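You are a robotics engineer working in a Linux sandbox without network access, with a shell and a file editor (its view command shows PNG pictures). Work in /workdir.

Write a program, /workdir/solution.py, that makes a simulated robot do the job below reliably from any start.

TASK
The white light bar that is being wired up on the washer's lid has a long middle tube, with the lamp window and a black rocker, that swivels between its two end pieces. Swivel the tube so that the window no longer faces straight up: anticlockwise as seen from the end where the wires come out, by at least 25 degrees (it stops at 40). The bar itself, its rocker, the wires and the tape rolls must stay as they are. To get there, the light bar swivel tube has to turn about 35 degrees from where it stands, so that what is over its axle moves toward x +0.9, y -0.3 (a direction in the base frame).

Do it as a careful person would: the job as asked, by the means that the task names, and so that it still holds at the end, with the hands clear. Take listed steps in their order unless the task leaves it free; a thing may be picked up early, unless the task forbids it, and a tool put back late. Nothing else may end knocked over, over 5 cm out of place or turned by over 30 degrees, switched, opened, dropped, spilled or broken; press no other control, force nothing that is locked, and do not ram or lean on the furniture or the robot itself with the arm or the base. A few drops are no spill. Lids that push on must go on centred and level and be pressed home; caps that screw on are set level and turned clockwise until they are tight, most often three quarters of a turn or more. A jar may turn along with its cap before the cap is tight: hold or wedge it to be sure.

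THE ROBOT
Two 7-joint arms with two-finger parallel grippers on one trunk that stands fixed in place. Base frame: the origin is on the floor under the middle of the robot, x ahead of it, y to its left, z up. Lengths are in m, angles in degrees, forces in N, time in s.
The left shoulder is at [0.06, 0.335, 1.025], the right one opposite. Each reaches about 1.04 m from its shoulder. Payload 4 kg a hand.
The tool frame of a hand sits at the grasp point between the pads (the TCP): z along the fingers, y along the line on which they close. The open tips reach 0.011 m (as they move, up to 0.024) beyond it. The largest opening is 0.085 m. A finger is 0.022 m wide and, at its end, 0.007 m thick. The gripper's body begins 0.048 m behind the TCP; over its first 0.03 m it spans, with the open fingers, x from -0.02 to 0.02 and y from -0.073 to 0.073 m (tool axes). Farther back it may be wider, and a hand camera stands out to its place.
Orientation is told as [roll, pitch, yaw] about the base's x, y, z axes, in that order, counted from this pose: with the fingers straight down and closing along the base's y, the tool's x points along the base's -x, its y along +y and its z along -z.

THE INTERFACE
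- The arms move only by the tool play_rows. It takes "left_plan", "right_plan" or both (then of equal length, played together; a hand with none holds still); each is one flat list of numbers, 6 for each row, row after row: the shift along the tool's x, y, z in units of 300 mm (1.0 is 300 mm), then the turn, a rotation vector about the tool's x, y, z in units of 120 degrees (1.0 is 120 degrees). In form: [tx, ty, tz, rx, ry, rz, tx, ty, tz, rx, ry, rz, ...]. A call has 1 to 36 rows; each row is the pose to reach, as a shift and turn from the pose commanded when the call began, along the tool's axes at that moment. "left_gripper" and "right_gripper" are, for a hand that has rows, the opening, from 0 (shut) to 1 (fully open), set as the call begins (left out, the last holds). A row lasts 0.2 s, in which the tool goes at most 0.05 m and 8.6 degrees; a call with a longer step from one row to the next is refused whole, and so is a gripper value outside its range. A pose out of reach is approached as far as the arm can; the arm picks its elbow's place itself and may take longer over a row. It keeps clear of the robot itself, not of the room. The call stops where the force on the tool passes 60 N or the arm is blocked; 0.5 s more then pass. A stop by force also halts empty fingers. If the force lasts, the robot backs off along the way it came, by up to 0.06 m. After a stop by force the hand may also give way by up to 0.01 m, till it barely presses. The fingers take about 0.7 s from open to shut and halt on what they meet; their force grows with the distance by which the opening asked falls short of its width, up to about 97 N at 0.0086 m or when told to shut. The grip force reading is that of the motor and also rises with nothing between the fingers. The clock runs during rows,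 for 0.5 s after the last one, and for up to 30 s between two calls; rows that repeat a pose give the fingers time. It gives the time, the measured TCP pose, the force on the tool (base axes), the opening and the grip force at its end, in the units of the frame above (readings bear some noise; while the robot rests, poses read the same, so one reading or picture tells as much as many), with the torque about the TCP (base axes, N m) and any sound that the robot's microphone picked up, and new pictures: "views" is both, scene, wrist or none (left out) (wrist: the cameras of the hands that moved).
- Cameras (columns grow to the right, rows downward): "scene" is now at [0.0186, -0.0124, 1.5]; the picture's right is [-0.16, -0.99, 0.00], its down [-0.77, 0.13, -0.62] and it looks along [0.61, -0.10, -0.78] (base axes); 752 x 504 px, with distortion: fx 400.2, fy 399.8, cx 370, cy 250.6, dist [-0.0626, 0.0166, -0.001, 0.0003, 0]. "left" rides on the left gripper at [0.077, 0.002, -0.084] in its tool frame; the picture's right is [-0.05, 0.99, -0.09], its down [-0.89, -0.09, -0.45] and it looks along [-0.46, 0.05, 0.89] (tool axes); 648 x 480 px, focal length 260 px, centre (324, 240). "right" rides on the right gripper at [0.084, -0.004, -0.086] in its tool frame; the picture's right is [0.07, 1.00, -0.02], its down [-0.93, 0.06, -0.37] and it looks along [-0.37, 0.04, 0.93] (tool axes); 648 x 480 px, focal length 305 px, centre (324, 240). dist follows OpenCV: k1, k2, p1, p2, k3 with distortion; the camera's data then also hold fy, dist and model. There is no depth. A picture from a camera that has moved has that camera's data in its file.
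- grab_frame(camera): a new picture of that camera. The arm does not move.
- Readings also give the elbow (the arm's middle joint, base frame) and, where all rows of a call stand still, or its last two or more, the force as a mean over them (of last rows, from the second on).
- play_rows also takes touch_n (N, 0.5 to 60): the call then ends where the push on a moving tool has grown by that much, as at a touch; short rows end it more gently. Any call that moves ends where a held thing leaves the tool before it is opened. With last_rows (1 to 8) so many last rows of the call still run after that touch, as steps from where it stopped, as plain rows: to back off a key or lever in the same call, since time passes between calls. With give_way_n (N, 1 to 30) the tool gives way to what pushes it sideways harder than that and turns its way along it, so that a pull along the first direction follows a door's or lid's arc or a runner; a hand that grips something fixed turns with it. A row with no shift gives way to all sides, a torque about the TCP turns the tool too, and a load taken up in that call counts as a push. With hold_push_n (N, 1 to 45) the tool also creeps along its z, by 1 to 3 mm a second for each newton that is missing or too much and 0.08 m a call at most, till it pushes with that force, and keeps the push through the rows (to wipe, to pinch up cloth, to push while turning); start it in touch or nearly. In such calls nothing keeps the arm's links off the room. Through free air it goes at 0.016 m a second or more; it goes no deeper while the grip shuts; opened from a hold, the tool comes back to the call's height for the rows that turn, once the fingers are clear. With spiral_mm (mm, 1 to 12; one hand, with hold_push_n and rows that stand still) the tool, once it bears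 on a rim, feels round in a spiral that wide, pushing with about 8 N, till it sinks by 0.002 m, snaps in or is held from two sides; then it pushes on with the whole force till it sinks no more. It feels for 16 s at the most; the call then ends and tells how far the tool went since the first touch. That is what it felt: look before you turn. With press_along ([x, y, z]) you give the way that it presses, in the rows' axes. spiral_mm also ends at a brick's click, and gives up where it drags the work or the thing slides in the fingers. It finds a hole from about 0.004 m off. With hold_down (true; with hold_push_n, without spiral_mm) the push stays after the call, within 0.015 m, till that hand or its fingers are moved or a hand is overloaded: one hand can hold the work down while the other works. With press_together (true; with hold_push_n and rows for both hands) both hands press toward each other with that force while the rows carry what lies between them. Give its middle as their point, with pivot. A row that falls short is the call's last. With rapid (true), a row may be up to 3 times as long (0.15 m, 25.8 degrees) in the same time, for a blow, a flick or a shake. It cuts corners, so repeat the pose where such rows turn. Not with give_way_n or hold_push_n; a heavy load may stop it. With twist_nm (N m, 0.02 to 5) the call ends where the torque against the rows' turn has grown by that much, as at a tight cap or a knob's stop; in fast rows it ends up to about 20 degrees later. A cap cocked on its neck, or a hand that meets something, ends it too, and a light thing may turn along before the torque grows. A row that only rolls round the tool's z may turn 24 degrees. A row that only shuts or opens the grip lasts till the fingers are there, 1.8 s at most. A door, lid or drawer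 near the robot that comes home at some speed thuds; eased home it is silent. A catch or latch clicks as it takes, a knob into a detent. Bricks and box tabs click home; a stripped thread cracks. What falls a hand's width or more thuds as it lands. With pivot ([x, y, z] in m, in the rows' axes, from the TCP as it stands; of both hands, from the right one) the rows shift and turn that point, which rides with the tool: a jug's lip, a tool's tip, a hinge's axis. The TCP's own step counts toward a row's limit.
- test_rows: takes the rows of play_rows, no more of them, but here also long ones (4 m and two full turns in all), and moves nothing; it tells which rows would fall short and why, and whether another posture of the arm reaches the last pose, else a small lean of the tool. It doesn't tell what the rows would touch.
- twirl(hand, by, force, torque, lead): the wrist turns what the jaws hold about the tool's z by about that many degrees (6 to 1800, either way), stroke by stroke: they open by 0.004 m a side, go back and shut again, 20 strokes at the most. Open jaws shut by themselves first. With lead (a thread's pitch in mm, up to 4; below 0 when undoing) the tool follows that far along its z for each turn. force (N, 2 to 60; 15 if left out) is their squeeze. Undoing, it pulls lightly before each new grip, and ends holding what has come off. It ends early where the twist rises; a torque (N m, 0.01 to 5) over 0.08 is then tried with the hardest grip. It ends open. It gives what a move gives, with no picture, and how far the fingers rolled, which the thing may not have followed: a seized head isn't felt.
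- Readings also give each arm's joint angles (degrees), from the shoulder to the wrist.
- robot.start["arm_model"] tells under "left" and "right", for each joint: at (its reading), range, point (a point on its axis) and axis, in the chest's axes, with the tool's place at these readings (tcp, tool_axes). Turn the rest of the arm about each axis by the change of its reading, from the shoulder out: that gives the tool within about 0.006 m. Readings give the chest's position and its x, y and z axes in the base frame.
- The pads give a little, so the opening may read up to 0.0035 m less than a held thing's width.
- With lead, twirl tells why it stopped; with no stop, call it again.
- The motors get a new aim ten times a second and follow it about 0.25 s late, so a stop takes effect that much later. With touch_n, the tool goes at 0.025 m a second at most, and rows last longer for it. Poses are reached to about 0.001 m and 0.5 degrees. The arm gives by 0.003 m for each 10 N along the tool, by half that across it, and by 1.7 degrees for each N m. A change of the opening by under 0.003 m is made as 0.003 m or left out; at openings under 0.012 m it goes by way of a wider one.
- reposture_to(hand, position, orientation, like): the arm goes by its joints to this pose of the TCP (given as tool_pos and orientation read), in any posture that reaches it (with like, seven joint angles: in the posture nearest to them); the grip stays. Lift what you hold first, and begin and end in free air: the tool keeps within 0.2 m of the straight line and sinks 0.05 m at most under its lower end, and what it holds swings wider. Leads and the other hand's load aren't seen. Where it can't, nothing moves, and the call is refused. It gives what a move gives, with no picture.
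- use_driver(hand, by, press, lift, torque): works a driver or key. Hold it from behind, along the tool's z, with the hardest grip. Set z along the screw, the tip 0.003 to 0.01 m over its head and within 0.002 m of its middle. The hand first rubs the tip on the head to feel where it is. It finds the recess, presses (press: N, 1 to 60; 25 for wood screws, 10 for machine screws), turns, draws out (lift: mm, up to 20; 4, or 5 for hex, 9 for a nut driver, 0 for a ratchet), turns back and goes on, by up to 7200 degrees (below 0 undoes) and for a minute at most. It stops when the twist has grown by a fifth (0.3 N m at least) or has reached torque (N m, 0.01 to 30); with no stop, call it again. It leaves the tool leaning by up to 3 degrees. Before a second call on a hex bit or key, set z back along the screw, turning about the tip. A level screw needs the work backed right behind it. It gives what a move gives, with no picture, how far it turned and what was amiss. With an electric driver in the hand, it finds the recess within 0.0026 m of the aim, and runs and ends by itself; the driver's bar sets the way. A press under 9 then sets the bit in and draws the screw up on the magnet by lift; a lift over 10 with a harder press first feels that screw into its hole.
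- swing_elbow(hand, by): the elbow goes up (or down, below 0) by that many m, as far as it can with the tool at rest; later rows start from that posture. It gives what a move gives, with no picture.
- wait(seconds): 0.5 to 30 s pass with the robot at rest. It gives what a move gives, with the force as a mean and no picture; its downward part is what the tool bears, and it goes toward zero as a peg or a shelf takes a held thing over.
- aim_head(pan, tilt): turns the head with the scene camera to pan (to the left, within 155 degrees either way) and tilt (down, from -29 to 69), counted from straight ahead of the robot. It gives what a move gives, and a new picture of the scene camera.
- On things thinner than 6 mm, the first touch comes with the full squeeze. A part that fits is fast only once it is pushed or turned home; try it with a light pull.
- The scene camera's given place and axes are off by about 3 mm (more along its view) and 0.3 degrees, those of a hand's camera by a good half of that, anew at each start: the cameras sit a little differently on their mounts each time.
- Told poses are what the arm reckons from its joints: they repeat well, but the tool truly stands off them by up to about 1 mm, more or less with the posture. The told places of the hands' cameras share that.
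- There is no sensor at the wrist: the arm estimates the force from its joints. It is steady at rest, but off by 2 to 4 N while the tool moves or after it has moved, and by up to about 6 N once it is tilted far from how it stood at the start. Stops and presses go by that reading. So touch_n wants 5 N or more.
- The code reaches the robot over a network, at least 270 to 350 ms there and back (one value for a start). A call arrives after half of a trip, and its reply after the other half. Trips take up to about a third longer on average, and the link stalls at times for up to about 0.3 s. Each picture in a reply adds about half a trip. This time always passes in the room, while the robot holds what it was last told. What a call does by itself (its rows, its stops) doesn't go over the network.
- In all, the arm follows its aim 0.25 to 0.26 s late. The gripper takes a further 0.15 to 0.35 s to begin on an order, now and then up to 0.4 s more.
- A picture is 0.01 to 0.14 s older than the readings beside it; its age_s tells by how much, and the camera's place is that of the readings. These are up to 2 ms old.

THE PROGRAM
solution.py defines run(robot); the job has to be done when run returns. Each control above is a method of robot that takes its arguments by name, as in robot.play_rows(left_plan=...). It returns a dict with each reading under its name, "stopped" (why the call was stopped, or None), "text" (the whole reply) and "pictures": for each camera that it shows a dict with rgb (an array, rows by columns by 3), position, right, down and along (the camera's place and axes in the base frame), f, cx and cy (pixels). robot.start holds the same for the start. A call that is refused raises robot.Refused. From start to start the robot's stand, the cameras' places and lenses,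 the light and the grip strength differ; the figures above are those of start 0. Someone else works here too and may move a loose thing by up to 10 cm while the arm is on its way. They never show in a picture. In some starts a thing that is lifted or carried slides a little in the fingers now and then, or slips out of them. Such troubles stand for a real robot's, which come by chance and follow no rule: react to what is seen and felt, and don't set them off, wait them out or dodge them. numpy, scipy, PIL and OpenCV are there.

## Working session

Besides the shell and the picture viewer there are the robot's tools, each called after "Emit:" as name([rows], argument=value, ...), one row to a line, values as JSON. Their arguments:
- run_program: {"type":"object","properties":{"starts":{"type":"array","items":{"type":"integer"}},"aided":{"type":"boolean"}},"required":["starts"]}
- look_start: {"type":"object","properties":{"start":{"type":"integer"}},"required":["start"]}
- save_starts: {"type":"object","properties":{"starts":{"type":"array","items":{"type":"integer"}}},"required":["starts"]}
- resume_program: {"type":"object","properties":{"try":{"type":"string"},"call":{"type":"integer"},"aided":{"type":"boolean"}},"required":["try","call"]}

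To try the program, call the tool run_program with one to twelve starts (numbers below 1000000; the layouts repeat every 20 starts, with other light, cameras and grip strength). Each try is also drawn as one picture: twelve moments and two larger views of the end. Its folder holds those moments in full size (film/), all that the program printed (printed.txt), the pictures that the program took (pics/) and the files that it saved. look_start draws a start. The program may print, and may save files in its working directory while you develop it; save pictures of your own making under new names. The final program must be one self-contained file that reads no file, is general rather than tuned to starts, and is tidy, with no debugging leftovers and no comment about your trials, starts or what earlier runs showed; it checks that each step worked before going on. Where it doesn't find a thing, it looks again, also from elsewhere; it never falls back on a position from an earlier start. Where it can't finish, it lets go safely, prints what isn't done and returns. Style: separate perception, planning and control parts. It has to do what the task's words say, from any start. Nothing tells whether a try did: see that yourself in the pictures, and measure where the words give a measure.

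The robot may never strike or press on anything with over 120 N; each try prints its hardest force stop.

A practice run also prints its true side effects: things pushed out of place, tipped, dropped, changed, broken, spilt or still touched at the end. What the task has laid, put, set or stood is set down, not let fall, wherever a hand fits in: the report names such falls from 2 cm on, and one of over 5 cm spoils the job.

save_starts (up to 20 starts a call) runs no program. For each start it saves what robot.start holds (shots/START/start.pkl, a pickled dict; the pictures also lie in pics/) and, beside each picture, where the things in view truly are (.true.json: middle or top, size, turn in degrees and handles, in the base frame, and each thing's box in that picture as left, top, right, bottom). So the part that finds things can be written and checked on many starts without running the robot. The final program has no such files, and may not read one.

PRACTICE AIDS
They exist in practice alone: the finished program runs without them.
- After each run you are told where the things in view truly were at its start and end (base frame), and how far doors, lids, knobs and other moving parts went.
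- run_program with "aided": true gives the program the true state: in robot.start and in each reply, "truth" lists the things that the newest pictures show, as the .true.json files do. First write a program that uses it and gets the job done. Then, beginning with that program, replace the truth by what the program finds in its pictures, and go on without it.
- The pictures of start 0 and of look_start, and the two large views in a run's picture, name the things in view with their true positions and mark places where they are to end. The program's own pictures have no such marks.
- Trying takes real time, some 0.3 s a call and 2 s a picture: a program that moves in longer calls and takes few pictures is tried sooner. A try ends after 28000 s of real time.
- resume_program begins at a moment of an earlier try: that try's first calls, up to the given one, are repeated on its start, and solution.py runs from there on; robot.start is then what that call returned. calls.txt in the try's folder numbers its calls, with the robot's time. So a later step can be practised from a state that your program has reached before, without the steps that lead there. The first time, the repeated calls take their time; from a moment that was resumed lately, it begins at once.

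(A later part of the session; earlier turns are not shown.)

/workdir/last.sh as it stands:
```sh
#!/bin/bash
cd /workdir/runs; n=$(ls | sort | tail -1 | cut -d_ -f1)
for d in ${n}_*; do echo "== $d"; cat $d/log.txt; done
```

```bash
/workdir/last.sh | grep -v "stroke False" | sed 's/stroke True //; s/pinch True//' | cut -c1-150
```

```text
== 010_start101
locate [-0.1 -0.3  1.2] sw -0.7/0.0 moved [0, 0, 0] pics 5 rolls {'black': 1, 'red': 4}
PROBE [(0, 0, 2), (3, 3, 0)]
s-0.000 lean 47.5 -8..7 gap 8 18.0  -0.0004 31.8 -> [-0.4  1.1  1.2] sw 20.8/21.5 moved [1, 0, 0] [2, 4]
s-0.000 lean 47.5 -8..7 gap 8 18.0  0.0005 31.3 -> [-0.9  0.2  1.2] sw 36.4/36.8 moved [1, 0, 0] [1, 5]
min q4 17.8 |q6| 7.7 elbow 107
== 010_start102
locate [ 0.5 -1.4  0.6] sw -1.1/0.0 moved [0, 0, 0] pics 5 rolls {'black': 1, 'red': 5}
PROBE [(0, 2, 4), (3, 5, 1)]
s-0.000 lean 40.0 -8..7 gap 11 18.0  -0.0004 57.1 -> [-0.1 -0.1  0.6] sw 21.5/21.0 moved [1, 0, 0] [1, 6]
s-0.000 lean 40.0 -8..7 gap 12 18.0  0.0001 56.5 -> [0.3 0.8 0.6] sw 36.5/35.9 moved [2, 0, 0] [1, 6]
min q4 15.3 |q6| 8.5 elbow 109
== 010_start103
locate [ 1.8 -0.7  1.5] sw -0.8/0.0 moved [0, 0, 0] pics 5 rolls {'black': 1, 'red': 4}
PROBE [(0, 0, 5), (3, 2, 5), (5, 4, 5), (7, 6, 5), (9, 8, 4), (12, 10, 0)]
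s-0.000 lean 40.0 -22..-7 gap 5 18.0  0.0003 37.8 -> [ 0.9 -0.3  1.5] sw 8.7/8.4 moved [1, 0, 0] [1, 4]
s-0.000 lean 40.0 -20..-7 gap 6 28.0  0.0003 38.5 -> [-0.1  0.   1.5] sw 10.6/10.3 moved [2, 0, 0] [0, 5]
s-0.000 lean 37.5 -22..-9 gap 6 28.0  0.0003 37.7 -> [-0.1  0.   1.5] sw 25.3/24.4 moved [2, 0, 0] [2, 5]
s-0.000 lean 40.0 -18..-7 gap 7 28.0  -0.0001 37.5 -> [-0.1  0.   1.5] sw 36.9/37.0 moved [2, 0, 0] [1, 5]
min q4 17.1 |q6| 12.5 elbow 105
== 010_start104
locate [ 1.5 -0.7  1.8] sw -1.1/0.0 moved [0, 0, 0] pics 5 rolls {'black': 0, 'red': 4}
PROBE [(0, 2, 3), (3, 3, 0)]
s-0.000 lean 40.0 -8..7 gap 9 18.0  -0.0005 35.4 -> [2.5 1.  1.8] sw 21.3/21.6 moved [2, 0, 0] [1, 4]
s-0.000 lean 40.0 -8..7 gap 9 18.0  0.0001 36.1 -> [2.5 1.  1.8] sw 36.4/36.2 moved [2, 0, 0] [1, 4]
min q4 28.7 |q6| 19.9 elbow 108
== 010_start105
locate [-1.9 -1.1  1.7] sw -0.7/0.0 moved [0, 0, 0] pics 5 rolls {'black': 3, 'red': 5}
PROBE [(0, 2, 0)]
s-0.000 lean 42.5 -10..5 gap 7 18.0  -0.0002 26.2 -> [-3.1  0.8  1.7] sw 20.7/20.3 moved [2, 0, 0] [3, 5]
s-0.000 lean 42.5 -10..5 gap 7 18.0  0.0001 26.2 -> [-3.1  0.8  1.7] sw 35.5/35.8 moved [2, 0, 0] [3, 5]
min q4 18.5 |q6| 17.8 elbow 98
== 010_start106
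locate [ 0.4 -0.1  0.8] sw -0.3/-0.0 moved [0, 0, 0] pics 5 rolls {'black': 2, 'red': 3}
PROBE [(0, 1, 0)]
s-0.000 lean 50.0 -8..7 gap 7 18.0  -0.0006 39.8 -> [-0.2  1.1  0.8] sw 20.5/21.1 moved [1, 1, 0] [1, 3]
s-0.000 lean 50.0 -8..8 gap 7 18.0  -0.0001 50.8 -> [0.7 0.8 0.8] sw 36.6/36.7 moved [1, 1, 0] [2, 3]
min q4 6.0 |q6| 6.8 elbow 107
== 010_start107
locate [-0.1  0.1  1.4] sw -0.4/0.0 moved [0, 0, 0] pics 5 rolls {'black': 3, 'red': 4}
PROBE [(0, 0, 4), (3, 2, 0)]
s-0.000 lean 42.5 -22..-8 gap 3 18.0  -0.0003 43.3 -> [0.3 1.  1.4] sw 21.5/20.6 moved [1, 0, 0] [3, 4]
s-0.000 lean 42.5 -22..-8 gap 3 18.0  -0.0010 42.9 -> [0.3 1.  1.4] sw 35.4/34.8 moved [1, 0, 0] [4, 5]
min q4 18.2 |q6| 12.5 elbow 105
== 010_start109
locate [-2.  -0.4  1.6] sw -1.5/0.0 moved [0, 0, 0] pics 5 rolls {'black': 4, 'red': 7}
PROBE [(0, 2, 1)]
s-0.000 lean 40.0 -8..7 gap 9 18.0  -0.0001 31.9 -> [-1.5  0.4  1.6] sw 20.9/21.0 moved [1, 0, 0] [4, 7]
s-0.000 lean 40.0 -8..7 gap 9 18.0  0.0006 31.5 -> [-2.4  0.9  1.6] sw 35.7/36.1 moved [1, 0, 0] [4, 7]
min q4 27.6 |q6| 18.0 elbow 103
== 010_start110
locate [-0.3 -1.2  1.7] sw -1.0/0.0 moved [0, 0, 0] pics 5 rolls {'black': 1, 'red': 4}
PROBE [(0, 1, 0)]
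s-0.000 lean 40.0 -8..6 gap 11 18.0  -0.0002 42.2 -> [-0.7  0.1  1.7] sw 20.2/20.8 moved [1, 0, 0] [1, 4]
s-0.000 lean 40.0 -8..8 gap 11 18.0  0.0001 54.2 -> [-0.2  1.   1.7] sw 36.8/37.4 moved [2, 0, 0] [1, 4]
min q4 8.8 |q6| 11.2 elbow 111
== 010_start111
locate [-0.3 -0.2  1.1] sw -0.5/0.0 moved [0, 0, 0] pics 5 rolls {'black': 2, 'red': 4}
PROBE [(0, -2, 6), (3, 0, 5), (5, 2, 5), (7, 4, 0)]
s-0.000 lean 47.5 -8..7 gap 7 18.0  -0.0002 47.8 -> [-0.3 -0.2  1.1] sw 21.6/20.8 moved [0, 0, 0] [2, 4]
s-0.000 lean 47.5 -8..6 gap 7 18.0  0.0007 47.4 -> [-0.3 -0.2  1.1] sw 35.6/35.3 moved [0, 0, 0] [2, 4]
min q4 15.1 |q6| 9.2 elbow 109
== 010_start113
locate [-0.3 -0.3  3.2] sw -1.4/0.0 moved [0, 0, 0] pics 5 rolls {'black': 2, 'red': 4}
PROBE [(0, 3, 6), (3, 6, 4), (5, 7, 1)]
s-0.005 lean 47.5 -14..1 gap 4 18.0  -0.0001 35.4 -> [-0.5  2.   3.2] sw 19.2/20.6 moved [2, 0, 0] [2, 5]
s-0.005 lean 57.5 -8..8 gap 3 18.0  0.0003 41.5 -> [-1.4  2.3  3.2] sw 36.4/37.1 moved [3, 0, 0] [2, 5]
min q4 10.1 |q6| 3.8 elbow 106
== 010_start114
locate [-1.7 -1.   0.4] sw -0.6/0.0 moved [0, 0, 0] pics 5 rolls {'black': 2, 'red': 7}
PROBE [(0, -1, 0)]
s-0.000 lean 57.5 -4..11 gap 6 18.0  -0.0002 43.8 -> [-2.1  0.4  0.4] sw 20.3/20.9 moved [1, 0, 0] [2, 7]
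s-0.000 lean 55.0 -8..8 gap 5 18.0  0.0005 43.4 -> [-2.1  0.4  0.4] sw 36.3/37.2 moved [1, 0, 0] [2, 7]
min q4 2.4 |q6| 4.1 elbow 105
```

```bash
cd /workdir && wc -l src/*.py && cat src/a_perception.py
```

```text
  338 src/a_perception.py
  184 src/b_planning.py
  224 src/c_control.py
   45 src/z_dev.py
   14 src/z_probe.py
  805 total
"""Swivel the middle tube of the light bar that lies on the washer's lid.

The right hand finds the bar with its camera, pinches the tube beside the lamp
window and rolls it about its axle in short strokes. The bar lies loose, so the
hand presses it onto the lid meanwhile, which keeps the end pieces flat. The
window's angle is measured in a picture after every stroke.

Lengths are in m, angles in degrees, forces in N.
"""
from dataclasses import dataclass, replace

import cv2
import numpy as np
from scipy.ndimage import map_coordinates
from scipy.optimize import least_squares
from scipy.spatial.transform import Rotation

UP = np.array([0.0, 0.0, 1.0])

# The bar's shape at scale 1. Places along it count from its middle toward the wires.
BAR_END = 0.1115
TUBE_END = 0.085
TUBE_RADIUS = 0.0152
AXLE_HEIGHT = 0.014
FACE_HEIGHT = 0.0102
ROCKER_SPAN = (0.0255, 0.0415)
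ROCKER_HALF_WIDTH = 0.0111
ROCKER_HEIGHT = 0.0109
WINDOW_SPAN = (-0.0717, 0.024)
WINDOW_HALF_WIDTH = 0.0092
USUAL_SCALE = 0.94
SCALE_RANGE = (0.78, 1.12)

# The tape rolls at scale 1: inner and outer radius of the tape, and its height.
BLACK_ROLL = (0.020, 0.036)
RED_ROLL = (0.020, 0.030)
ROLL_HEIGHT = 0.021


class NotDone(Exception):
    """The job cannot be carried on."""


def unit(vector):
    return vector / np.linalg.norm(vector, axis=-1, keepdims=True)


def sin(angle):
    return np.sin(np.radians(angle))


def cos(angle):
    return np.cos(np.radians(angle))


def level(heading):
    """The level unit vector at this heading."""
    return np.array([cos(heading), sin(heading), 0.0])


# ----------------------------------------------------------------------------
# Perception
# ----------------------------------------------------------------------------

@dataclass(frozen=True)
class Bar:
    """Where the light bar lies and how its tube stands."""
    centre: np.ndarray   # the middle of the axle
    heading: float       # of the axle, toward the wires
    scale: float
    swivel: float = 0.0  # of the window from straight up, anticlockwise seen from the wires

    @property
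    def along(self):
        return level(self.heading)

    def axes(self, roll=0.0):
        """Rows: along the axle, the way the top has to go, and up; rolled about the axle."""
        across = level(self.heading - 90)
        return np.array([self.along,
                         across * cos(roll) - UP * sin(roll),
                         across * sin(roll) + UP * cos(roll)])


@dataclass(frozen=True)
class TapeRoll:
    top: np.ndarray  # the middle of its upper face
    radius: float


class View:
    """A picture together with its camera's geometry."""

    def __init__(self, picture):
        self.rgb = np.asarray(picture["rgb"], np.float32)
        self.grey = cv2.GaussianBlur(self.rgb.mean(axis=2), (0, 0), 0.6)
        self.position = np.asarray(picture["position"], float)
        self.axes = np.array([picture[name] for name in ("right", "down", "along")], float)
        self.focal = np.array([picture["f"], picture.get("fy", picture["f"])])
        self.middle = np.array([picture["cx"], picture["cy"]]) - 0.5
        self.radial = picture.get("dist", (0.0, 0.0))[:2]

    def project(self, points):
        """The column and row at which each point shows."""
        local = (points - self.position) @ self.axes.T
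        flat = local[..., :2] / np.maximum(local[..., 2:], 1e-3)
        square = np.minimum((flat ** 2).sum(axis=-1, keepdims=True), 2.0)
        bend = 1 + self.radial[0] * square + self.radial[1] * square ** 2
        return flat * bend * self.focal + self.middle

    def top_down(self, image, centre, heading, half_size, cell):
        """Redraw an image on a level grid whose columns run along heading.

        Returns the drawing and the place of each of its cells.
        """
        steps = np.arange(-half_size, half_size, cell)
        places = (centre + steps[None, :, None] * level(heading)
                  + steps[:, None, None] * level(heading - 90))
        pixels = self.project(places).astype(np.float32)
        drawing = cv2.remap(image, pixels, None, cv2.INTER_LINEAR,
                            borderValue=cv2.mean(image))
        return drawing, places

    def slide(self, bar, factor):
        """The bar that looks the same from here, factor times as far off and as large."""
        return replace(bar, scale=bar.scale * factor,
                       centre=self.position + factor * (bar.centre - self.position))


def draw_bar(scale, swivel, slant, cell):
    """The bar's brightness on a level grid through its axle.

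    slant tells how far a point seems to shift, along and across the bar, per
    unit of its height. Returns the drawing and the cell of the bar's middle.
    """
    step = cell / scale
    half_width = TUBE_RADIUS * np.hypot(1, slant[1])
    first, last = int(-0.08 / step), int((BAR_END + 0.01) / step)
    side = int((half_width + 0.009) / step)
    x, y = np.meshgrid(np.arange(first, last + 1) * step, np.arange(-side, side + 1) * step)

    def inside(depth):
        return np.clip(0.5 + depth / (1.5 * step), 0, 1)

    def patch(span, half):
        sides = np.array([-half, half])
        heights = FACE_HEIGHT * cos(swivel) - sides * sin(swivel)
        low, high = FACE_HEIGHT * sin(swivel) + sides * cos(swivel) + heights * slant[1]
        along = x - heights.mean() * slant[0]
        return inside(np.min([along - span[0], span[1] - along, y - low, high - y], axis=0))

    past_end = np.maximum(x - (BAR_END - half_width), 0)
    drawing = (0.3 + 0.7 * inside(half_width - np.hypot(past_end, y))
               - 0.4 * patch(WINDOW_SPAN, WINDOW_HALF_WIDTH)
               - 0.9 * patch(ROCKER_SPAN, ROCKER_HALF_WIDTH))
    return drawing.astype(np.float32), (side, -first)


def match_bar(view, centre, half_size, headings, scales, swivels=(0.0,), cell=0.0025):
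    """The best likeness of the bar on the level through centre, and its correlation."""
    sight = centre - view.position
    best, best_score = None, -np.inf
    for heading in headings:
        drawing, places = view.top_down(view.grey, centre, heading, half_size, cell)
        slant = np.array([level(heading), level(heading - 90)]) @ sight / -sight[2]
        for scale in scales:
            for swivel in swivels:
                pattern, middle = draw_bar(scale, swivel, slant, cell)
                scores = cv2.matchTemplate(drawing, pattern, cv2.TM_CCOEFF_NORMED)
                _, score, _, (column, row) = cv2.minMaxLoc(scores)
                if score > best_score:
                    place = places[row + middle[0], column + middle[1]]
                    best, best_score = Bar(place, heading, scale, swivel), score
    return best, best_score


def sight_of(bar, view):
    """The camera's roll about the bar's axle from straight up, and its distance from it."""
    _, across, up = bar.axes() @ (view.position - bar.centre)
    return np.degrees(np.arctan2(across, up)), np.hypot(across, up)


class Edges:
    """Points on the edges of the tube's outline, rocker and window that a view shows."""

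    def __init__(self, bar, view):
        self.view = view
        turned_away = bar.swivel - sight_of(bar, view)[0]
        marks = []  # (part, place on the tube, direction to the edge's darker side)
        for side in (-1, 1):
            marks += [("outline", (x, side * TUBE_RADIUS, 0), (0, side, 0))
                      for x in np.linspace(-0.065, 0.075, 22)]
            if side * turned_away < 22:
                marks += [("rocker", (x, side * ROCKER_HALF_WIDTH, ROCKER_HEIGHT), (0, -side, 0))
                          for x in np.linspace(ROCKER_SPAN[0] + 0.003, ROCKER_SPAN[1] - 0.003, 8)]
                marks += [("window", (x, side * WINDOW_HALF_WIDTH, FACE_HEIGHT), (0, -side, 0))
                          for x in np.linspace(-0.03, WINDOW_SPAN[1] - 0.004, 8)]
        for y in np.linspace(-0.006, 0.006, 5):
            marks += [("rocker", (ROCKER_SPAN[0], y, ROCKER_HEIGHT), (1, 0, 0)),
                      ("rocker", (ROCKER_SPAN[1], y, ROCKER_HEIGHT), (-1, 0, 0)),
                      ("window", (WINDOW_SPAN[0], y, FACE_HEIGHT), (1, 0, 0))]
        self.part, self.places, darker = (np.array(column) for column in zip(*marks))

        self.expected = self.pixels(bar)
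        self.tangent = unit(self.pixels(bar, 0.001 * np.cross(darker, UP)) - self.expected)
        normal = self.tangent[:, ::-1] * (1, -1)
        to_dark = self.pixels(bar, 0.001 * darker) - self.expected
        self.normal = normal * np.sign((normal * to_dark).sum(axis=1, keepdims=True))
        self.found = self.expected
        self.clear = np.zeros(len(marks), bool)

    def pixels(self, bar, shift=0.0):
        """Where the points would show for this bar."""
        places = (self.places + shift) * bar.scale
        roll, distance = sight_of(bar, self.view)
        bulge = 1 + 0.5 * (TUBE_RADIUS * bar.scale / distance) ** 2
        offsets = np.where((self.part == "outline")[:, None],
                           places * (1, bulge, 1) @ bar.axes(roll),
                           places @ bar.axes(bar.swivel))
        return self.view.project(bar.centre + offsets)

    def search(self, reach):
        """Look for the step from light to dark within reach pixels of each point."""
        steps = np.arange(-reach - 0.75, reach + 0.8, 0.125)
        spots = (self.expected[:, None, None] + steps[:, None, None] * self.normal[:, None, None]
                 + np.array([-1.5, 0, 1.5])[:, None] * self.tangent[:, None, None])
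        profile = map_coordinates(self.view.grey, [spots[..., 1], spots[..., 0]],
                                  order=1, mode="nearest").mean(axis=2)
        drop, steps = profile[:, :-12] - profile[:, 12:], steps[6:-6]
        best = (drop * np.exp(-0.3 * (steps / reach) ** 2)).argmax(axis=1)
        each = np.arange(len(best))
        self.found = self.expected + steps[best, None] * self.normal
        self.clear = drop[each, best] > 0.06 * profile[each, best] + 1.5

    def misses(self, bar):
        """How many pixels each found edge lies off this bar's."""
        return ((self.pixels(bar) - self.found) * self.normal).sum(axis=1) * self.clear

    def support(self, bar):
        """The share of points that bear the bar out, on the outline or the rocker if less."""
        agree = self.clear & (np.abs(self.misses(bar)) < 1.3)
        return min(agree[self.part == part].mean() for part in ("outline", "rocker"))


def fit_bar(views, bar):
    """Fit a nearly right bar to the edges in the views; one view leaves its height as it is.

    Returns the bar and its support in the view that agrees least.
    """
    freedom = np.array([1, 1, len(views) > 1]) * 0.001

    def changed(change):
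        return Bar(bar.centre + change[:3] * freedom, bar.heading + change[3],
                   bar.scale + 0.01 * change[4], bar.swivel + 3 * change[5])

    def misses(change):
        trial = changed(change)
        return np.concatenate([each.misses(trial) for each in edges] + [0.05 * change])

    for reach in (5, 4, 3, 2, 2):
        edges = [Edges(bar, view) for view in views]
        for each in edges:
            each.search(reach)
        bar = changed(least_squares(misses, np.zeros(6), loss="cauchy", f_scale=reach / 4).x)
    return bar, min(each.support(bar) for each in edges)


def spot_bar(view, centre):
    """Search a wide area round centre for the bar; its distance is judged by its size."""
    bar, _ = match_bar(view, centre, 0.42, np.arange(0, 360, 4),
                       np.geomspace(0.62, 1.4, 10), cell=0.003)
    return find_bar(view, view.slide(bar, USUAL_SCALE / bar.scale))


def find_bar(view, guess):
    """The bar in one view, near the guess and on its level; None if it is not there."""
    swivels = np.arange(-40, 41, 10)
    bar, _ = match_bar(view, guess.centre, 0.26, guess.heading + np.arange(-36, 37, 3),
                       guess.scale * np.geomspace(0.84, 1.19, 7), (guess.swivel,))
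    bar, likeness = match_bar(view, bar.centre, 0.16, bar.heading + np.arange(-2, 3),
                              bar.scale * np.array([0.97, 1, 1.03]), swivels, cell=0.0015)
    bar, support = fit_bar([view], bar)
    return bar if likeness > 0.55 and support > 0.55 else None


def triangulate_bar(views, sightings):
    """The bar that two views show; None if they do not show it at the same place."""
    rays = [bar.centre - view.position for view, bar in zip(views, sightings)]
    factors = np.linalg.lstsq(np.column_stack([rays[0], -rays[1]]),
                              views[1].position - views[0].position, rcond=None)[0]
    bar, support = fit_bar(views, views[1].slide(sightings[1], factors[1]))
    return bar if support > 0.5 and SCALE_RANGE[0] < bar.scale < SCALE_RANGE[1] else None


def updated(bar, found):
    """The bar as found anew, but at its known place if it seems only a little off it.

    The fingers centre the loose bar, so following such a shift would walk it
    along by the camera's own error with every grip.
    """
    shift = np.linalg.norm(found.centre - bar.centre)
    if shift < 0.0045 and abs(found.heading - bar.heading) < 2:
        return replace(bar, swivel=found.swivel)
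    return found


def still_there(view, bar):
    """Whether the tube's outline ahead of the fingers shows where the bar was last seen."""
    edges = Edges(bar, view)
    edges.search(12)
    ahead = (edges.part == "outline") & (edges.places[:, 0] > ROCKER_SPAN[1])
    return (edges.clear & (np.abs(edges.misses(bar)) < 10))[ahead].mean() > 0.7


def find_tape_rolls(view, bar):
    """The tape rolls that show near the bar, by colour."""
    cell = 0.001
    steps = np.arange(-42, 43) * cell / bar.scale
    distance = np.hypot(*np.meshgrid(steps, steps))

    def ring(inner, outer):
        band = (distance > inner) & (distance < outer)
        return cv2.GaussianBlur(band.astype(np.float32), (0, 0), 1.0)

    colour = np.log(cv2.GaussianBlur(view.rgb, (0, 0), 1.0) + 15)
    core = ring(BLACK_ROLL[0] - 0.003, BLACK_ROLL[0])
    kinds = {"black": (np.log(view.grey + 6), core - ring(*BLACK_ROLL), BLACK_ROLL[1]),
             "red": (colour[..., 0] - colour[..., 1], ring(*RED_ROLL), RED_ROLL[1])}
    centre = bar.centre + UP * (ROLL_HEIGHT - AXLE_HEIGHT) * bar.scale
    rolls = {}
    for name, (image, pattern, radius) in kinds.items():
        drawing, places = view.top_down(image, centre, bar.heading, 0.19, cell)
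        scores = cv2.matchTemplate(drawing, pattern, cv2.TM_CCOEFF_NORMED)
        _, score, _, (column, row) = cv2.minMaxLoc(scores)
        if score > 0.5:
            top = places[row + len(steps) // 2, column + len(steps) // 2]
            rolls[name] = TapeRoll(top, radius * bar.scale)
    return rolls
```

```bash
cd /workdir && cat src/b_planning.py src/c_control.py
```

```text
# ----------------------------------------------------------------------------
# Planning
# ----------------------------------------------------------------------------

LEAST_SWIVEL = 25.0   # what the task asks for
ENOUGH_SWIVEL = 31.0  # leaves room for the error of measuring
GOAL_SWIVEL = 36.0    # short of the stop at 40
LONGEST_STROKE = 20   # a bar that rolls along this far still falls back on its foot
STEEPEST_ROLL = 22    # beyond it the lower finger would meet the lid

TIP_REACH = 0.0235    # of the fingertips beyond the TCP, at the tube's width
PAD_WIDTH = 0.022
TIP_THICKNESS = 0.007
FINGER_PLAY = 0.0055  # between the tube and each open finger
LID_GAP = 0.002
TAPE_GAP = 0.003
VIEW_LEAN = 48.0


@dataclass(frozen=True)
class Pose:
    position: np.ndarray
    axes: np.ndarray  # the tool's x, y and z as columns

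    def turned(self, point, rotation_vector):
        turn = Rotation.from_rotvec(rotation_vector).as_matrix()
        return Pose(point + turn @ (self.position - point), turn @ self.axes)

    def step_to(self, other):
        """The shift and the rotation vector to the other pose, in this one's axes."""
        return (self.axes.T @ (other.position - self.position),
                Rotation.from_matrix(self.axes.T @ other.axes).as_rotvec(degrees=True))

    def path_to(self, other, step):
        """Even poses up to the other one, at most step and 6 degrees apart."""
        shift, turn = self.step_to(other)
        count = int(max(np.linalg.norm(shift) / step, np.linalg.norm(turn) / 6)) + 1
        return [Pose(self.position + self.axes @ shift * share,
                     self.axes @ Rotation.from_rotvec(turn * share, degrees=True).as_matrix())
                for share in np.arange(1, count + 1) / count]


class Arm:
    """What an arm reaches, and how it gives under a push."""

    def __init__(self, start, side):
        model = start["arm_model"][side]
        shoulder, elbow, wrist = np.array(model["point"])[1::2]
        self.shoulder = start["chest position"] + shoulder @ np.array(start["chest axes"])
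        self.span = np.linalg.norm(elbow - shoulder) + np.linalg.norm(wrist - elbow)
        self.hand_length = np.linalg.norm(model["tcp"] - wrist)

    def reaches(self, pose):
        """Whether the pose can be reached with the elbow still a little bent."""
        wrist = pose.position - self.hand_length * pose.axes[:, 2]
        return np.linalg.norm(wrist - self.shoulder) < self.span - 0.008

    def pressed(self, pose, depth):
        """The aim that presses down at pose: the stretched arm gives about its shoulder."""
        axis = np.cross(UP, pose.position - self.shoulder)
        return pose.turned(self.shoulder, axis * depth / (axis @ axis))


def tool_axes(heading, lean):
    """Fingers down and leaning toward heading, closing level, with the camera on top."""
    z = level(heading) * sin(lean) - UP * cos(lean)
    x = level(heading) * cos(lean) + UP * sin(lean)
    return np.column_stack([x, np.cross(z, x), z])


def pose_at_bar(bar, place, height, lean, roll):
    """The fingers astride the bar, all rolled about its axle.

    Their lowest corners are at place along the bar and at height over the axle.
    """
    axes = tool_axes(bar.heading, lean)
    corners = bar.centre + bar.along * place + UP * height
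    upright = Pose(corners + axes @ (PAD_WIDTH / 2, 0, -TIP_REACH), axes)
    return upright.turned(bar.centre, bar.along * np.radians(roll))


def lookout_poses(arm, height):
    """Poses high in front of the robot from which the hand's camera sees the workplace."""
    middle = np.append(arm.shoulder[:2], max(height, arm.shoulder[2] + 0.05))
    return [Pose(middle + level(heading) * distance, tool_axes(heading, 45))
            for distance, heading in ((0.58, 20), (0.72, 25), (0.65, 0), (0.5, 10))]


def viewing_pose(arm, bar, height, aside=0):
    """A look along the bar from as straight above as the arm reaches, or rolled aside of that."""
    place = -0.02 - 0.6 * height
    for roll in range(0, -31, -2):
        if arm.reaches(pose_at_bar(bar, place, height, VIEW_LEAN, roll)):
            return pose_at_bar(bar, place, height, VIEW_LEAN, roll - aside)
    raise NotDone("the light bar lies out of reach")


@dataclass(frozen=True)
class Stroke:
    """A grip on the tube, and the hand's roll at its beginning and its end."""
    bar: Bar
    place: float
    lean: float
    first: float
    last: float

    @property
    def width(self):
        return 2 * TUBE_RADIUS * self.bar.scale

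    @property
    def opening(self):
        return self.width + 2 * FINGER_PLAY

    def pose(self, roll, lift=0.0):
        """The hand at this roll, its fingers as far round the tube as the lid allows."""
        steepest = max(abs(self.first), abs(self.last))
        dip = (self.width / 2 + TIP_THICKNESS) * sin(steepest)
        depth = (AXLE_HEIGHT * self.bar.scale - LID_GAP - dip) / cos(steepest)
        return pose_at_bar(self.bar, self.place, lift - min(depth, 0.005), self.lean, roll)


def pads_fit(bar, place, lean):
    """Whether the pads meet the tube beside the window, off the rocker and the end piece."""
    front, back = place + PAD_WIDTH * cos(lean), place - 0.012 * sin(lean) / cos(lean)
    return back > 0.004 - TUBE_END * bar.scale and front < ROCKER_SPAN[0] * bar.scale - 0.004


def finger_outline(opening):
    """Points on the lower sides of both fingers and their links, in the tool's axes."""
    half = opening / 2
    outer = np.array([(-0.011, half + TIP_THICKNESS, TIP_REACH), (-0.011, half + 0.014, -0.014),
                      (-0.0135, half + 0.032, -0.025), (-0.02, 0.073, -0.07)])
    outer = np.concatenate([np.linspace(a, b, 8) for a, b in zip(outer, outer[1:])])
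    inner = outer * (1, 0, 1) + (0, half, 0)
    finger = np.linspace(inner, outer, 3).reshape(-1, 3)
    return np.concatenate([finger, finger * (1, -1, 1)])


def tape_clearance(stroke, tape_rolls):
    """The least gap between the fingers and the tape rolls over a stroke."""
    outline = finger_outline(stroke.opening)
    poses = [stroke.pose(roll, lift) for roll in (stroke.first, stroke.last) for lift in (0, 0.012)]
    points = np.concatenate([pose.position + outline @ pose.axes.T for pose in poses])
    gap = np.inf
    for tape in tape_rolls:
        x, y, z = (points - tape.top).T
        gap = min(gap, np.maximum(np.hypot(x, y) - tape.radius, z).min())
    return gap


def possible_strokes(arm, bar, turn):
    """Strokes of up to turn degrees that the arm reaches."""
    for place in np.arange(-0.06, 0.01, 0.005):
        for lean in np.arange(30, 61, 2.5):
            if not pads_fit(bar, place, lean):
                continue
            limit = next((roll for roll in range(STEEPEST_ROLL, -STEEPEST_ROLL, -1)
                          if arm.reaches(pose_at_bar(bar, place, 0, lean, roll))), -STEEPEST_ROLL)
            for first in range(-STEEPEST_ROLL, min(1, limit - 4), 2):
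                yield Stroke(bar, place, lean, first, min(first + turn, limit))


def plan_stroke(arm, bar, tape_rolls):
    """The next stroke: long, upright, near the bar's middle and clear of the tape rolls."""
    missing = GOAL_SWIVEL - bar.swivel
    turn = missing / np.ceil(missing / LONGEST_STROKE)

    def merit(stroke, gap=np.inf):
        return (stroke.last - stroke.first + 1000 * min(gap, 0.007) - 40 * abs(stroke.place)
                - 0.15 * max(-stroke.first, stroke.last) - 0.05 * abs(stroke.lean - 40))

    best, best_merit = None, -np.inf
    for stroke in sorted(possible_strokes(arm, bar, turn), key=merit, reverse=True):
        if merit(stroke) <= best_merit:
            break
        gap = tape_clearance(stroke, tape_rolls)
        if gap > TAPE_GAP and merit(stroke, gap) > best_merit:
            best, best_merit = stroke, merit(stroke, gap)
    if best is None:
        raise NotDone("no grip on the tube is both in reach and clear of the tape rolls")
    return best


# ----------------------------------------------------------------------------
# Control
# ----------------------------------------------------------------------------

SIDE = "right"
ZERO_AXES = np.diag([-1.0, 1.0, -1.0])  # the tool's axes at orientation [0, 0, 0]
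NEAR_VIEW, FAR_VIEW, WIDE_VIEW = 0.075, 0.14, 0.22  # heights of the fingers over the bar
HOVER = 0.03
EFFORTS = ((18.0, 35.0), (28.0, 60.0))  # push onto the lid and least squeeze, gentlest first
DEEPEST_PRESS = 0.028  # an aim much farther under the hand counts as a blocked arm
MOST_STROKES = 10


class Hand:
    """Moves one hand and keeps track of the pose that it was last told."""

    def __init__(self, robot, side):
        self.robot, self.side = robot, side
        self.reply = robot.start
        self.aim = self.measured()

    def read(self, name):
        return self.reply[f"{self.side}_{name}"]

    def measured(self):
        turn = Rotation.from_euler("xyz", self.read("orientation"), degrees=True)
        return Pose(np.array(self.read("tool_pos")), turn.as_matrix() @ ZERO_AXES)

    def is_at(self, pose):
        shift, turn = self.measured().step_to(pose)
        return np.linalg.norm(shift) < 0.004 and np.linalg.norm(turn) < 2

    def look(self):
        return View(self.robot.grab_frame(camera=self.side)["pictures"][self.side])

    def play(self, poses, **options):
        """Go through the poses; tells whether nothing stopped the hand."""
        for begin in range(0, len(poses), 36):
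            part = poses[begin:begin + 36]
            rows = [(shift / 0.3, turn / 120) for shift, turn in map(self.aim.step_to, part)]
            self.reply = self.robot.play_rows(**{f"{self.side}_plan": np.ravel(rows).tolist()},
                                              **options)
            if self.reply["stopped"]:
                self.aim = self.measured()
                return False
            self.aim = part[-1]
        return True

    def move(self, goal, step=0.02, **options):
        """Go straight to the goal; tells whether the hand got there."""
        if self.play(self.aim.path_to(goal, step) + [goal], **options) and self.is_at(goal):
            return True
        self.aim = self.measured()
        return False

    def travel(self, goal, step=0.02):
        """Go straight to a goal in free air."""
        if not (self.move(goal, step) or self.move(goal, step / 2, touch_n=10)):
            raise NotDone("the arm does not get to where it has to be")

    def reposture(self, goal):
        """Go to a goal in free air by the joints; tells whether the hand got there."""
        angles = Rotation.from_matrix(goal.axes @ ZERO_AXES).as_euler("xyz", degrees=True)
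        try:
            self.reply = self.robot.reposture_to(hand=self.side, position=goal.position.tolist(),
                                                 orientation=angles.tolist())
        except self.robot.Refused:
            return False
        arrived = not self.reply["stopped"] and self.is_at(goal)
        self.aim = goal if arrived else self.measured()
        return arrived

    def set_opening(self, width):
        share = float(np.clip(width / 0.085, 0, 1))
        return self.play([self.aim] * 4, **{f"{self.side}_gripper": share})


class Job:
    """Finds the bar, then turns its tube stroke by stroke until the pictures show it done."""

    def __init__(self, robot):
        self.hand = Hand(robot, SIDE)
        self.arm = Arm(robot.start, SIDE)
        self.lookouts = lookout_poses(self.arm, self.hand.aim.position[2])
        self.bar = None
        self.tape_rolls = {}

    def look_at(self, bar, height, aside=0):
        self.hand.travel(viewing_pose(self.arm, bar, height, aside))
        return self.hand.look()

    def sightings(self):
        """Rough places of the bar, as seen from one lookout after the other."""
        for lookout in self.lookouts * 2:
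            if self.hand.reposture(lookout):
                view = self.hand.look()
                bar = spot_bar(view, view.position + 0.45 * view.axes[2])
                if bar:
                    yield bar

    def measure(self, bar):
        """Close in on a roughly known bar until two pairs of views agree on it."""
        before = None
        for _ in range(5):
            height = NEAR_VIEW if before else FAR_VIEW
            views = [self.look_at(bar, height, aside) for aside in (35, 0)]
            seen = [find_bar(view, bar) for view in views]
            if not any(seen):
                break
            found = triangulate_bar(views, seen) if all(seen) else None
            if found:
                for view in views:
                    self.tape_rolls.update(find_tape_rolls(view, found))
                if before and np.linalg.norm(found.centre - before.centre) < 0.004:
                    return found
            before, bar = found, found or seen[1] or seen[0]
        self.hand.travel(viewing_pose(self.arm, bar, WIDE_VIEW))
        return None

    def locate(self):
        self.bar = next(filter(None, map(self.measure, self.sightings())), None)
        if self.bar is None:
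            raise NotDone("the light bar was not found")

    def inspect(self):
        """Measure the bar's place and swivel anew, following it if it has been moved."""
        for height in (FAR_VIEW, WIDE_VIEW, FAR_VIEW, WIDE_VIEW):
            view = self.look_at(self.bar, NEAR_VIEW)
            found = find_bar(view, self.bar)
            if found and np.linalg.norm(found.centre - self.bar.centre) < 0.015:
                self.bar = updated(self.bar, found)
                self.tape_rolls.update(find_tape_rolls(view, found))
                return
            self.bar = found or find_bar(self.look_at(self.bar, height), self.bar) or self.bar
        raise NotDone("the light bar is no longer to be seen")

    def reach_round(self, stroke):
        """Lower the open fingers astride the tube; tells whether they got there freely."""
        return (still_there(self.hand.look(), self.bar)
                and self.hand.move(stroke.pose(stroke.first), 0.004, touch_n=9))

    def pinch(self, stroke, squeeze):
        """Close on the tube until it is squeezed enough; tells whether it is held."""
        for short in (0.005, 0.0085, 0.012):
            self.hand.set_opening(stroke.width - short)
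            if abs(self.hand.read("width") - stroke.width) > 0.004:
                return False
            if self.hand.read("finger_force") >= squeeze:
                break
        return True

    def press_and_roll(self, stroke, push):
        """Roll the held tube while pressing the bar onto the lid; tells whether it was rolled."""
        def aims(rolls, depths):
            return [self.arm.pressed(stroke.pose(roll), depth)
                    for roll, depth in np.broadcast(rolls, depths)]

        hand, trial = self.hand, 0.01
        unloaded = hand.read("contact_force")[2]
        if not hand.play(aims(stroke.first, trial * np.array([0.3, 0.6, 1, 1, 1]))):
            return False
        borne = hand.read("contact_force")[2] - unloaded
        if borne < 4:
            hand.play(aims(stroke.first, [trial / 2, 0]))
            return False
        depth = min(trial * push / borne, DEEPEST_PRESS)
        return hand.play(aims(stroke.first, np.linspace(trial, depth, 4))
                         + aims(np.linspace(stroke.first, stroke.last, 12), depth)
                         + aims(stroke.last, depth * np.array([1, 1, 0.75, 0.5, 0.25, 0, 0])))

    def let_go(self, stroke):
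        """Open the fingers a little and draw them out along the tube's sides."""
        hand = self.hand
        for extra in (0.0, 0.004):
            hand.set_opening(stroke.opening + extra)
            if hand.read("width") > stroke.width + 0.004:
                break
        else:
            raise NotDone("the fingers do not open")
        outward = unit(np.cross(hand.aim.axes[:, 1], self.bar.along))
        hand.travel(Pose(hand.aim.position + outward * 1.5 * HOVER, hand.aim.axes), 0.008)

    def make_stroke(self, stroke, push, squeeze):
        """Grip, roll and let go; tells whether the hand rolled with the tube in its grip."""
        self.hand.set_opening(stroke.opening)
        self.hand.travel(stroke.pose(stroke.first, HOVER), 0.012)
        try:
            return (self.reach_round(stroke) and self.pinch(stroke, squeeze)
                    and self.press_and_roll(stroke, push))
        finally:
            self.let_go(stroke)
            self.hand.travel(viewing_pose(self.arm, self.bar, NEAR_VIEW))
            self.hand.set_opening(0.085)

    def swivel(self):
        setbacks = 0
        for _ in range(MOST_STROKES):
            if self.bar.swivel >= ENOUGH_SWIVEL:
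                break
            stroke = plan_stroke(self.arm, self.bar, self.tape_rolls.values())
            rolled = self.make_stroke(stroke, *EFFORTS[min(setbacks, len(EFFORTS) - 1)])
            self.inspect()
            if rolled and self.bar.swivel - stroke.bar.swivel < 0.6 * (stroke.last - stroke.first):
                setbacks += 1
        if self.bar.swivel < LEAST_SWIVEL + 2:
            raise NotDone("the tube does not turn far enough")

    def clear_hand(self):
        if self.bar:
            self.hand.move(Pose(self.hand.aim.position + UP * 0.08 - self.bar.along * 0.08,
                                self.hand.aim.axes))


def run(robot):
    job = Job(robot)
    try:
        job.locate()
        job.swivel()
        print(f"Done: the window is turned by {job.bar.swivel:.1f} degrees.")
    except (NotDone, robot.Refused) as reason:
        print(f"Not done: the tube is not swivelled as asked, because {reason}.")
    job.clear_hand()
```

```bash
cd /workdir && cat src/z_dev.py; cat src/z_probe.py; cat last.sh; ls runs | tail -30
```

```text
import pickle,time
_run=run; LOG=[]; REC=[]; LAST={}
np.set_printoptions(suppress=True,precision=1)
def _tr(r,name):
    for t in r.get('truth',[]) or []:
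        if t['name']==name: return t
class _Proxy:
    def __init__(s,robot): s._r=robot; s.start=robot.start; s.Refused=robot.Refused
    def __getattr__(s,n):
        f=getattr(s._r,n)
        def g(**k):
            r=f(**k)
            if n=='grab_frame':
                REC.append(r)
                for t in r.get('truth',[]): LAST[t['name']]=t; LAST.setdefault('0'+t['name'],t)
            if r.get('stopped'): LOG.append('STOP '+r['stopped'])
            if 'right_joint angles' in r: LAST.setdefault('q',[]).append(r['right_joint angles']+[r['right_elbow'][2]*100])
            return r
        return g
def _err(b):
    T=LAST.get('light bar swivel tube')
    if b is None or T is None: return str(b)
    mv={n[:5]:round(float(np.linalg.norm(np.array(LAST[n]['centre'])-LAST['0'+n]['centre']))*1000) for n in ('light bar','black insulating tape roll','red insulating tape roll') if n in LAST}
    return f"{b.axes()@(b.centre-T['pivot'])*1000} sw {b.swivel:.1f}/{-T['now']} moved {list(mv.values())}"
def _wrap(cls,name,fn):
    o=getattr(cls,name)
    def g(self,*a,**k):
        r=o(self,*a,**k); m=fn(self,r,*a)
        if m: LOG.append(m)
        return r
    setattr(cls,name,g)
def _rolls(j):
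    return {n:(round(float(np.linalg.norm((t.top-LAST[n+' insulating tape roll']['centre'])[:2]))*1000) if n+' insulating tape roll' in LAST else '?') for n,t in j.tape_rolls.items()}
_wrap(Job,'locate',lambda j,r:f'locate {_err(j.bar)} pics {len(REC)} rolls {_rolls(j)}')
_wrap(Job,'inspect',lambda j,r:f'   -> {_err(j.bar)} {list(_rolls(j).values())}')
_wrap(Job,'reach_round',lambda j,r,s:None if r else 'REACH_ROUND FAILED')
_wrap(Job,'pinch',lambda j,r,s,q:LAST.__setitem__('pinch',f"pinch {r} {j.hand.read('width')-s.width:.4f} {j.hand.read('finger_force')}"))
_wrap(Job,'make_stroke',lambda j,r,s,*e:f"stroke {r} s{s.place:.3f} lean {s.lean} {s.first}..{s.last:.0f} gap {tape_clearance(s,j.tape_rolls.values())*1000:.0f} {e[0]} {LAST.get('pinch')}")
def run(robot):
    try: _run(_Proxy(robot))
    finally:
        q=np.array(LAST['q']); LOG.append(f'min q4 {q[:,3].min()} |q6| {abs(q[:,5]).min()} elbow {q[:,7].min():.0f}')
        pickle.dump(REC,open('rec.pkl','wb')); open('log.txt','w').write('\n'.join(LOG).replace('\n   ->',' ->')+'\n')
_par=Job.press_and_roll
def _probe(self,stroke,push):
    Job.press_and_roll=_par
    h=self.hand; f=stroke.first+6; F0=h.read('contact_force')[2]
    h.play([stroke.pose(stroke.first+k) for k in (2,4,6)])
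    out=[]
    for mm in (0,3,5,7,9,12,15,19,24):
        h.play([self.arm.pressed(stroke.pose(f),mm/1000)]*3,views='wrist')
        t=_tr(h.reply,'light bar'); out.append((mm,round(h.read('contact_force')[2]-F0),t and t['tilt']))
        if t and t['tilt']<=1: break
    h.play([self.arm.pressed(stroke.pose(f),mm/1000*k) for k in (.6,.3,0,0)])
    LOG.append(f'PROBE {out}')
    return False
Job.press_and_roll=_probe
#!/bin/bash
cd /workdir/runs; n=$(ls | sort | tail -1 | cut -d_ -f1)
for d in ${n}_*; do echo "== $d"; cat $d/log.txt; done
002_start0
003_start12
005_start0
005_start14
005_start15
005_start3
005_start5
005_start7
006_start7
007_start7
008_start7
009_start12
009_start20
009_start7
009_start8
010_start101
010_start102
010_start103
010_start104
010_start105
010_start106
010_start107
010_start109
010_start110
010_start111
010_start113
010_start114
```

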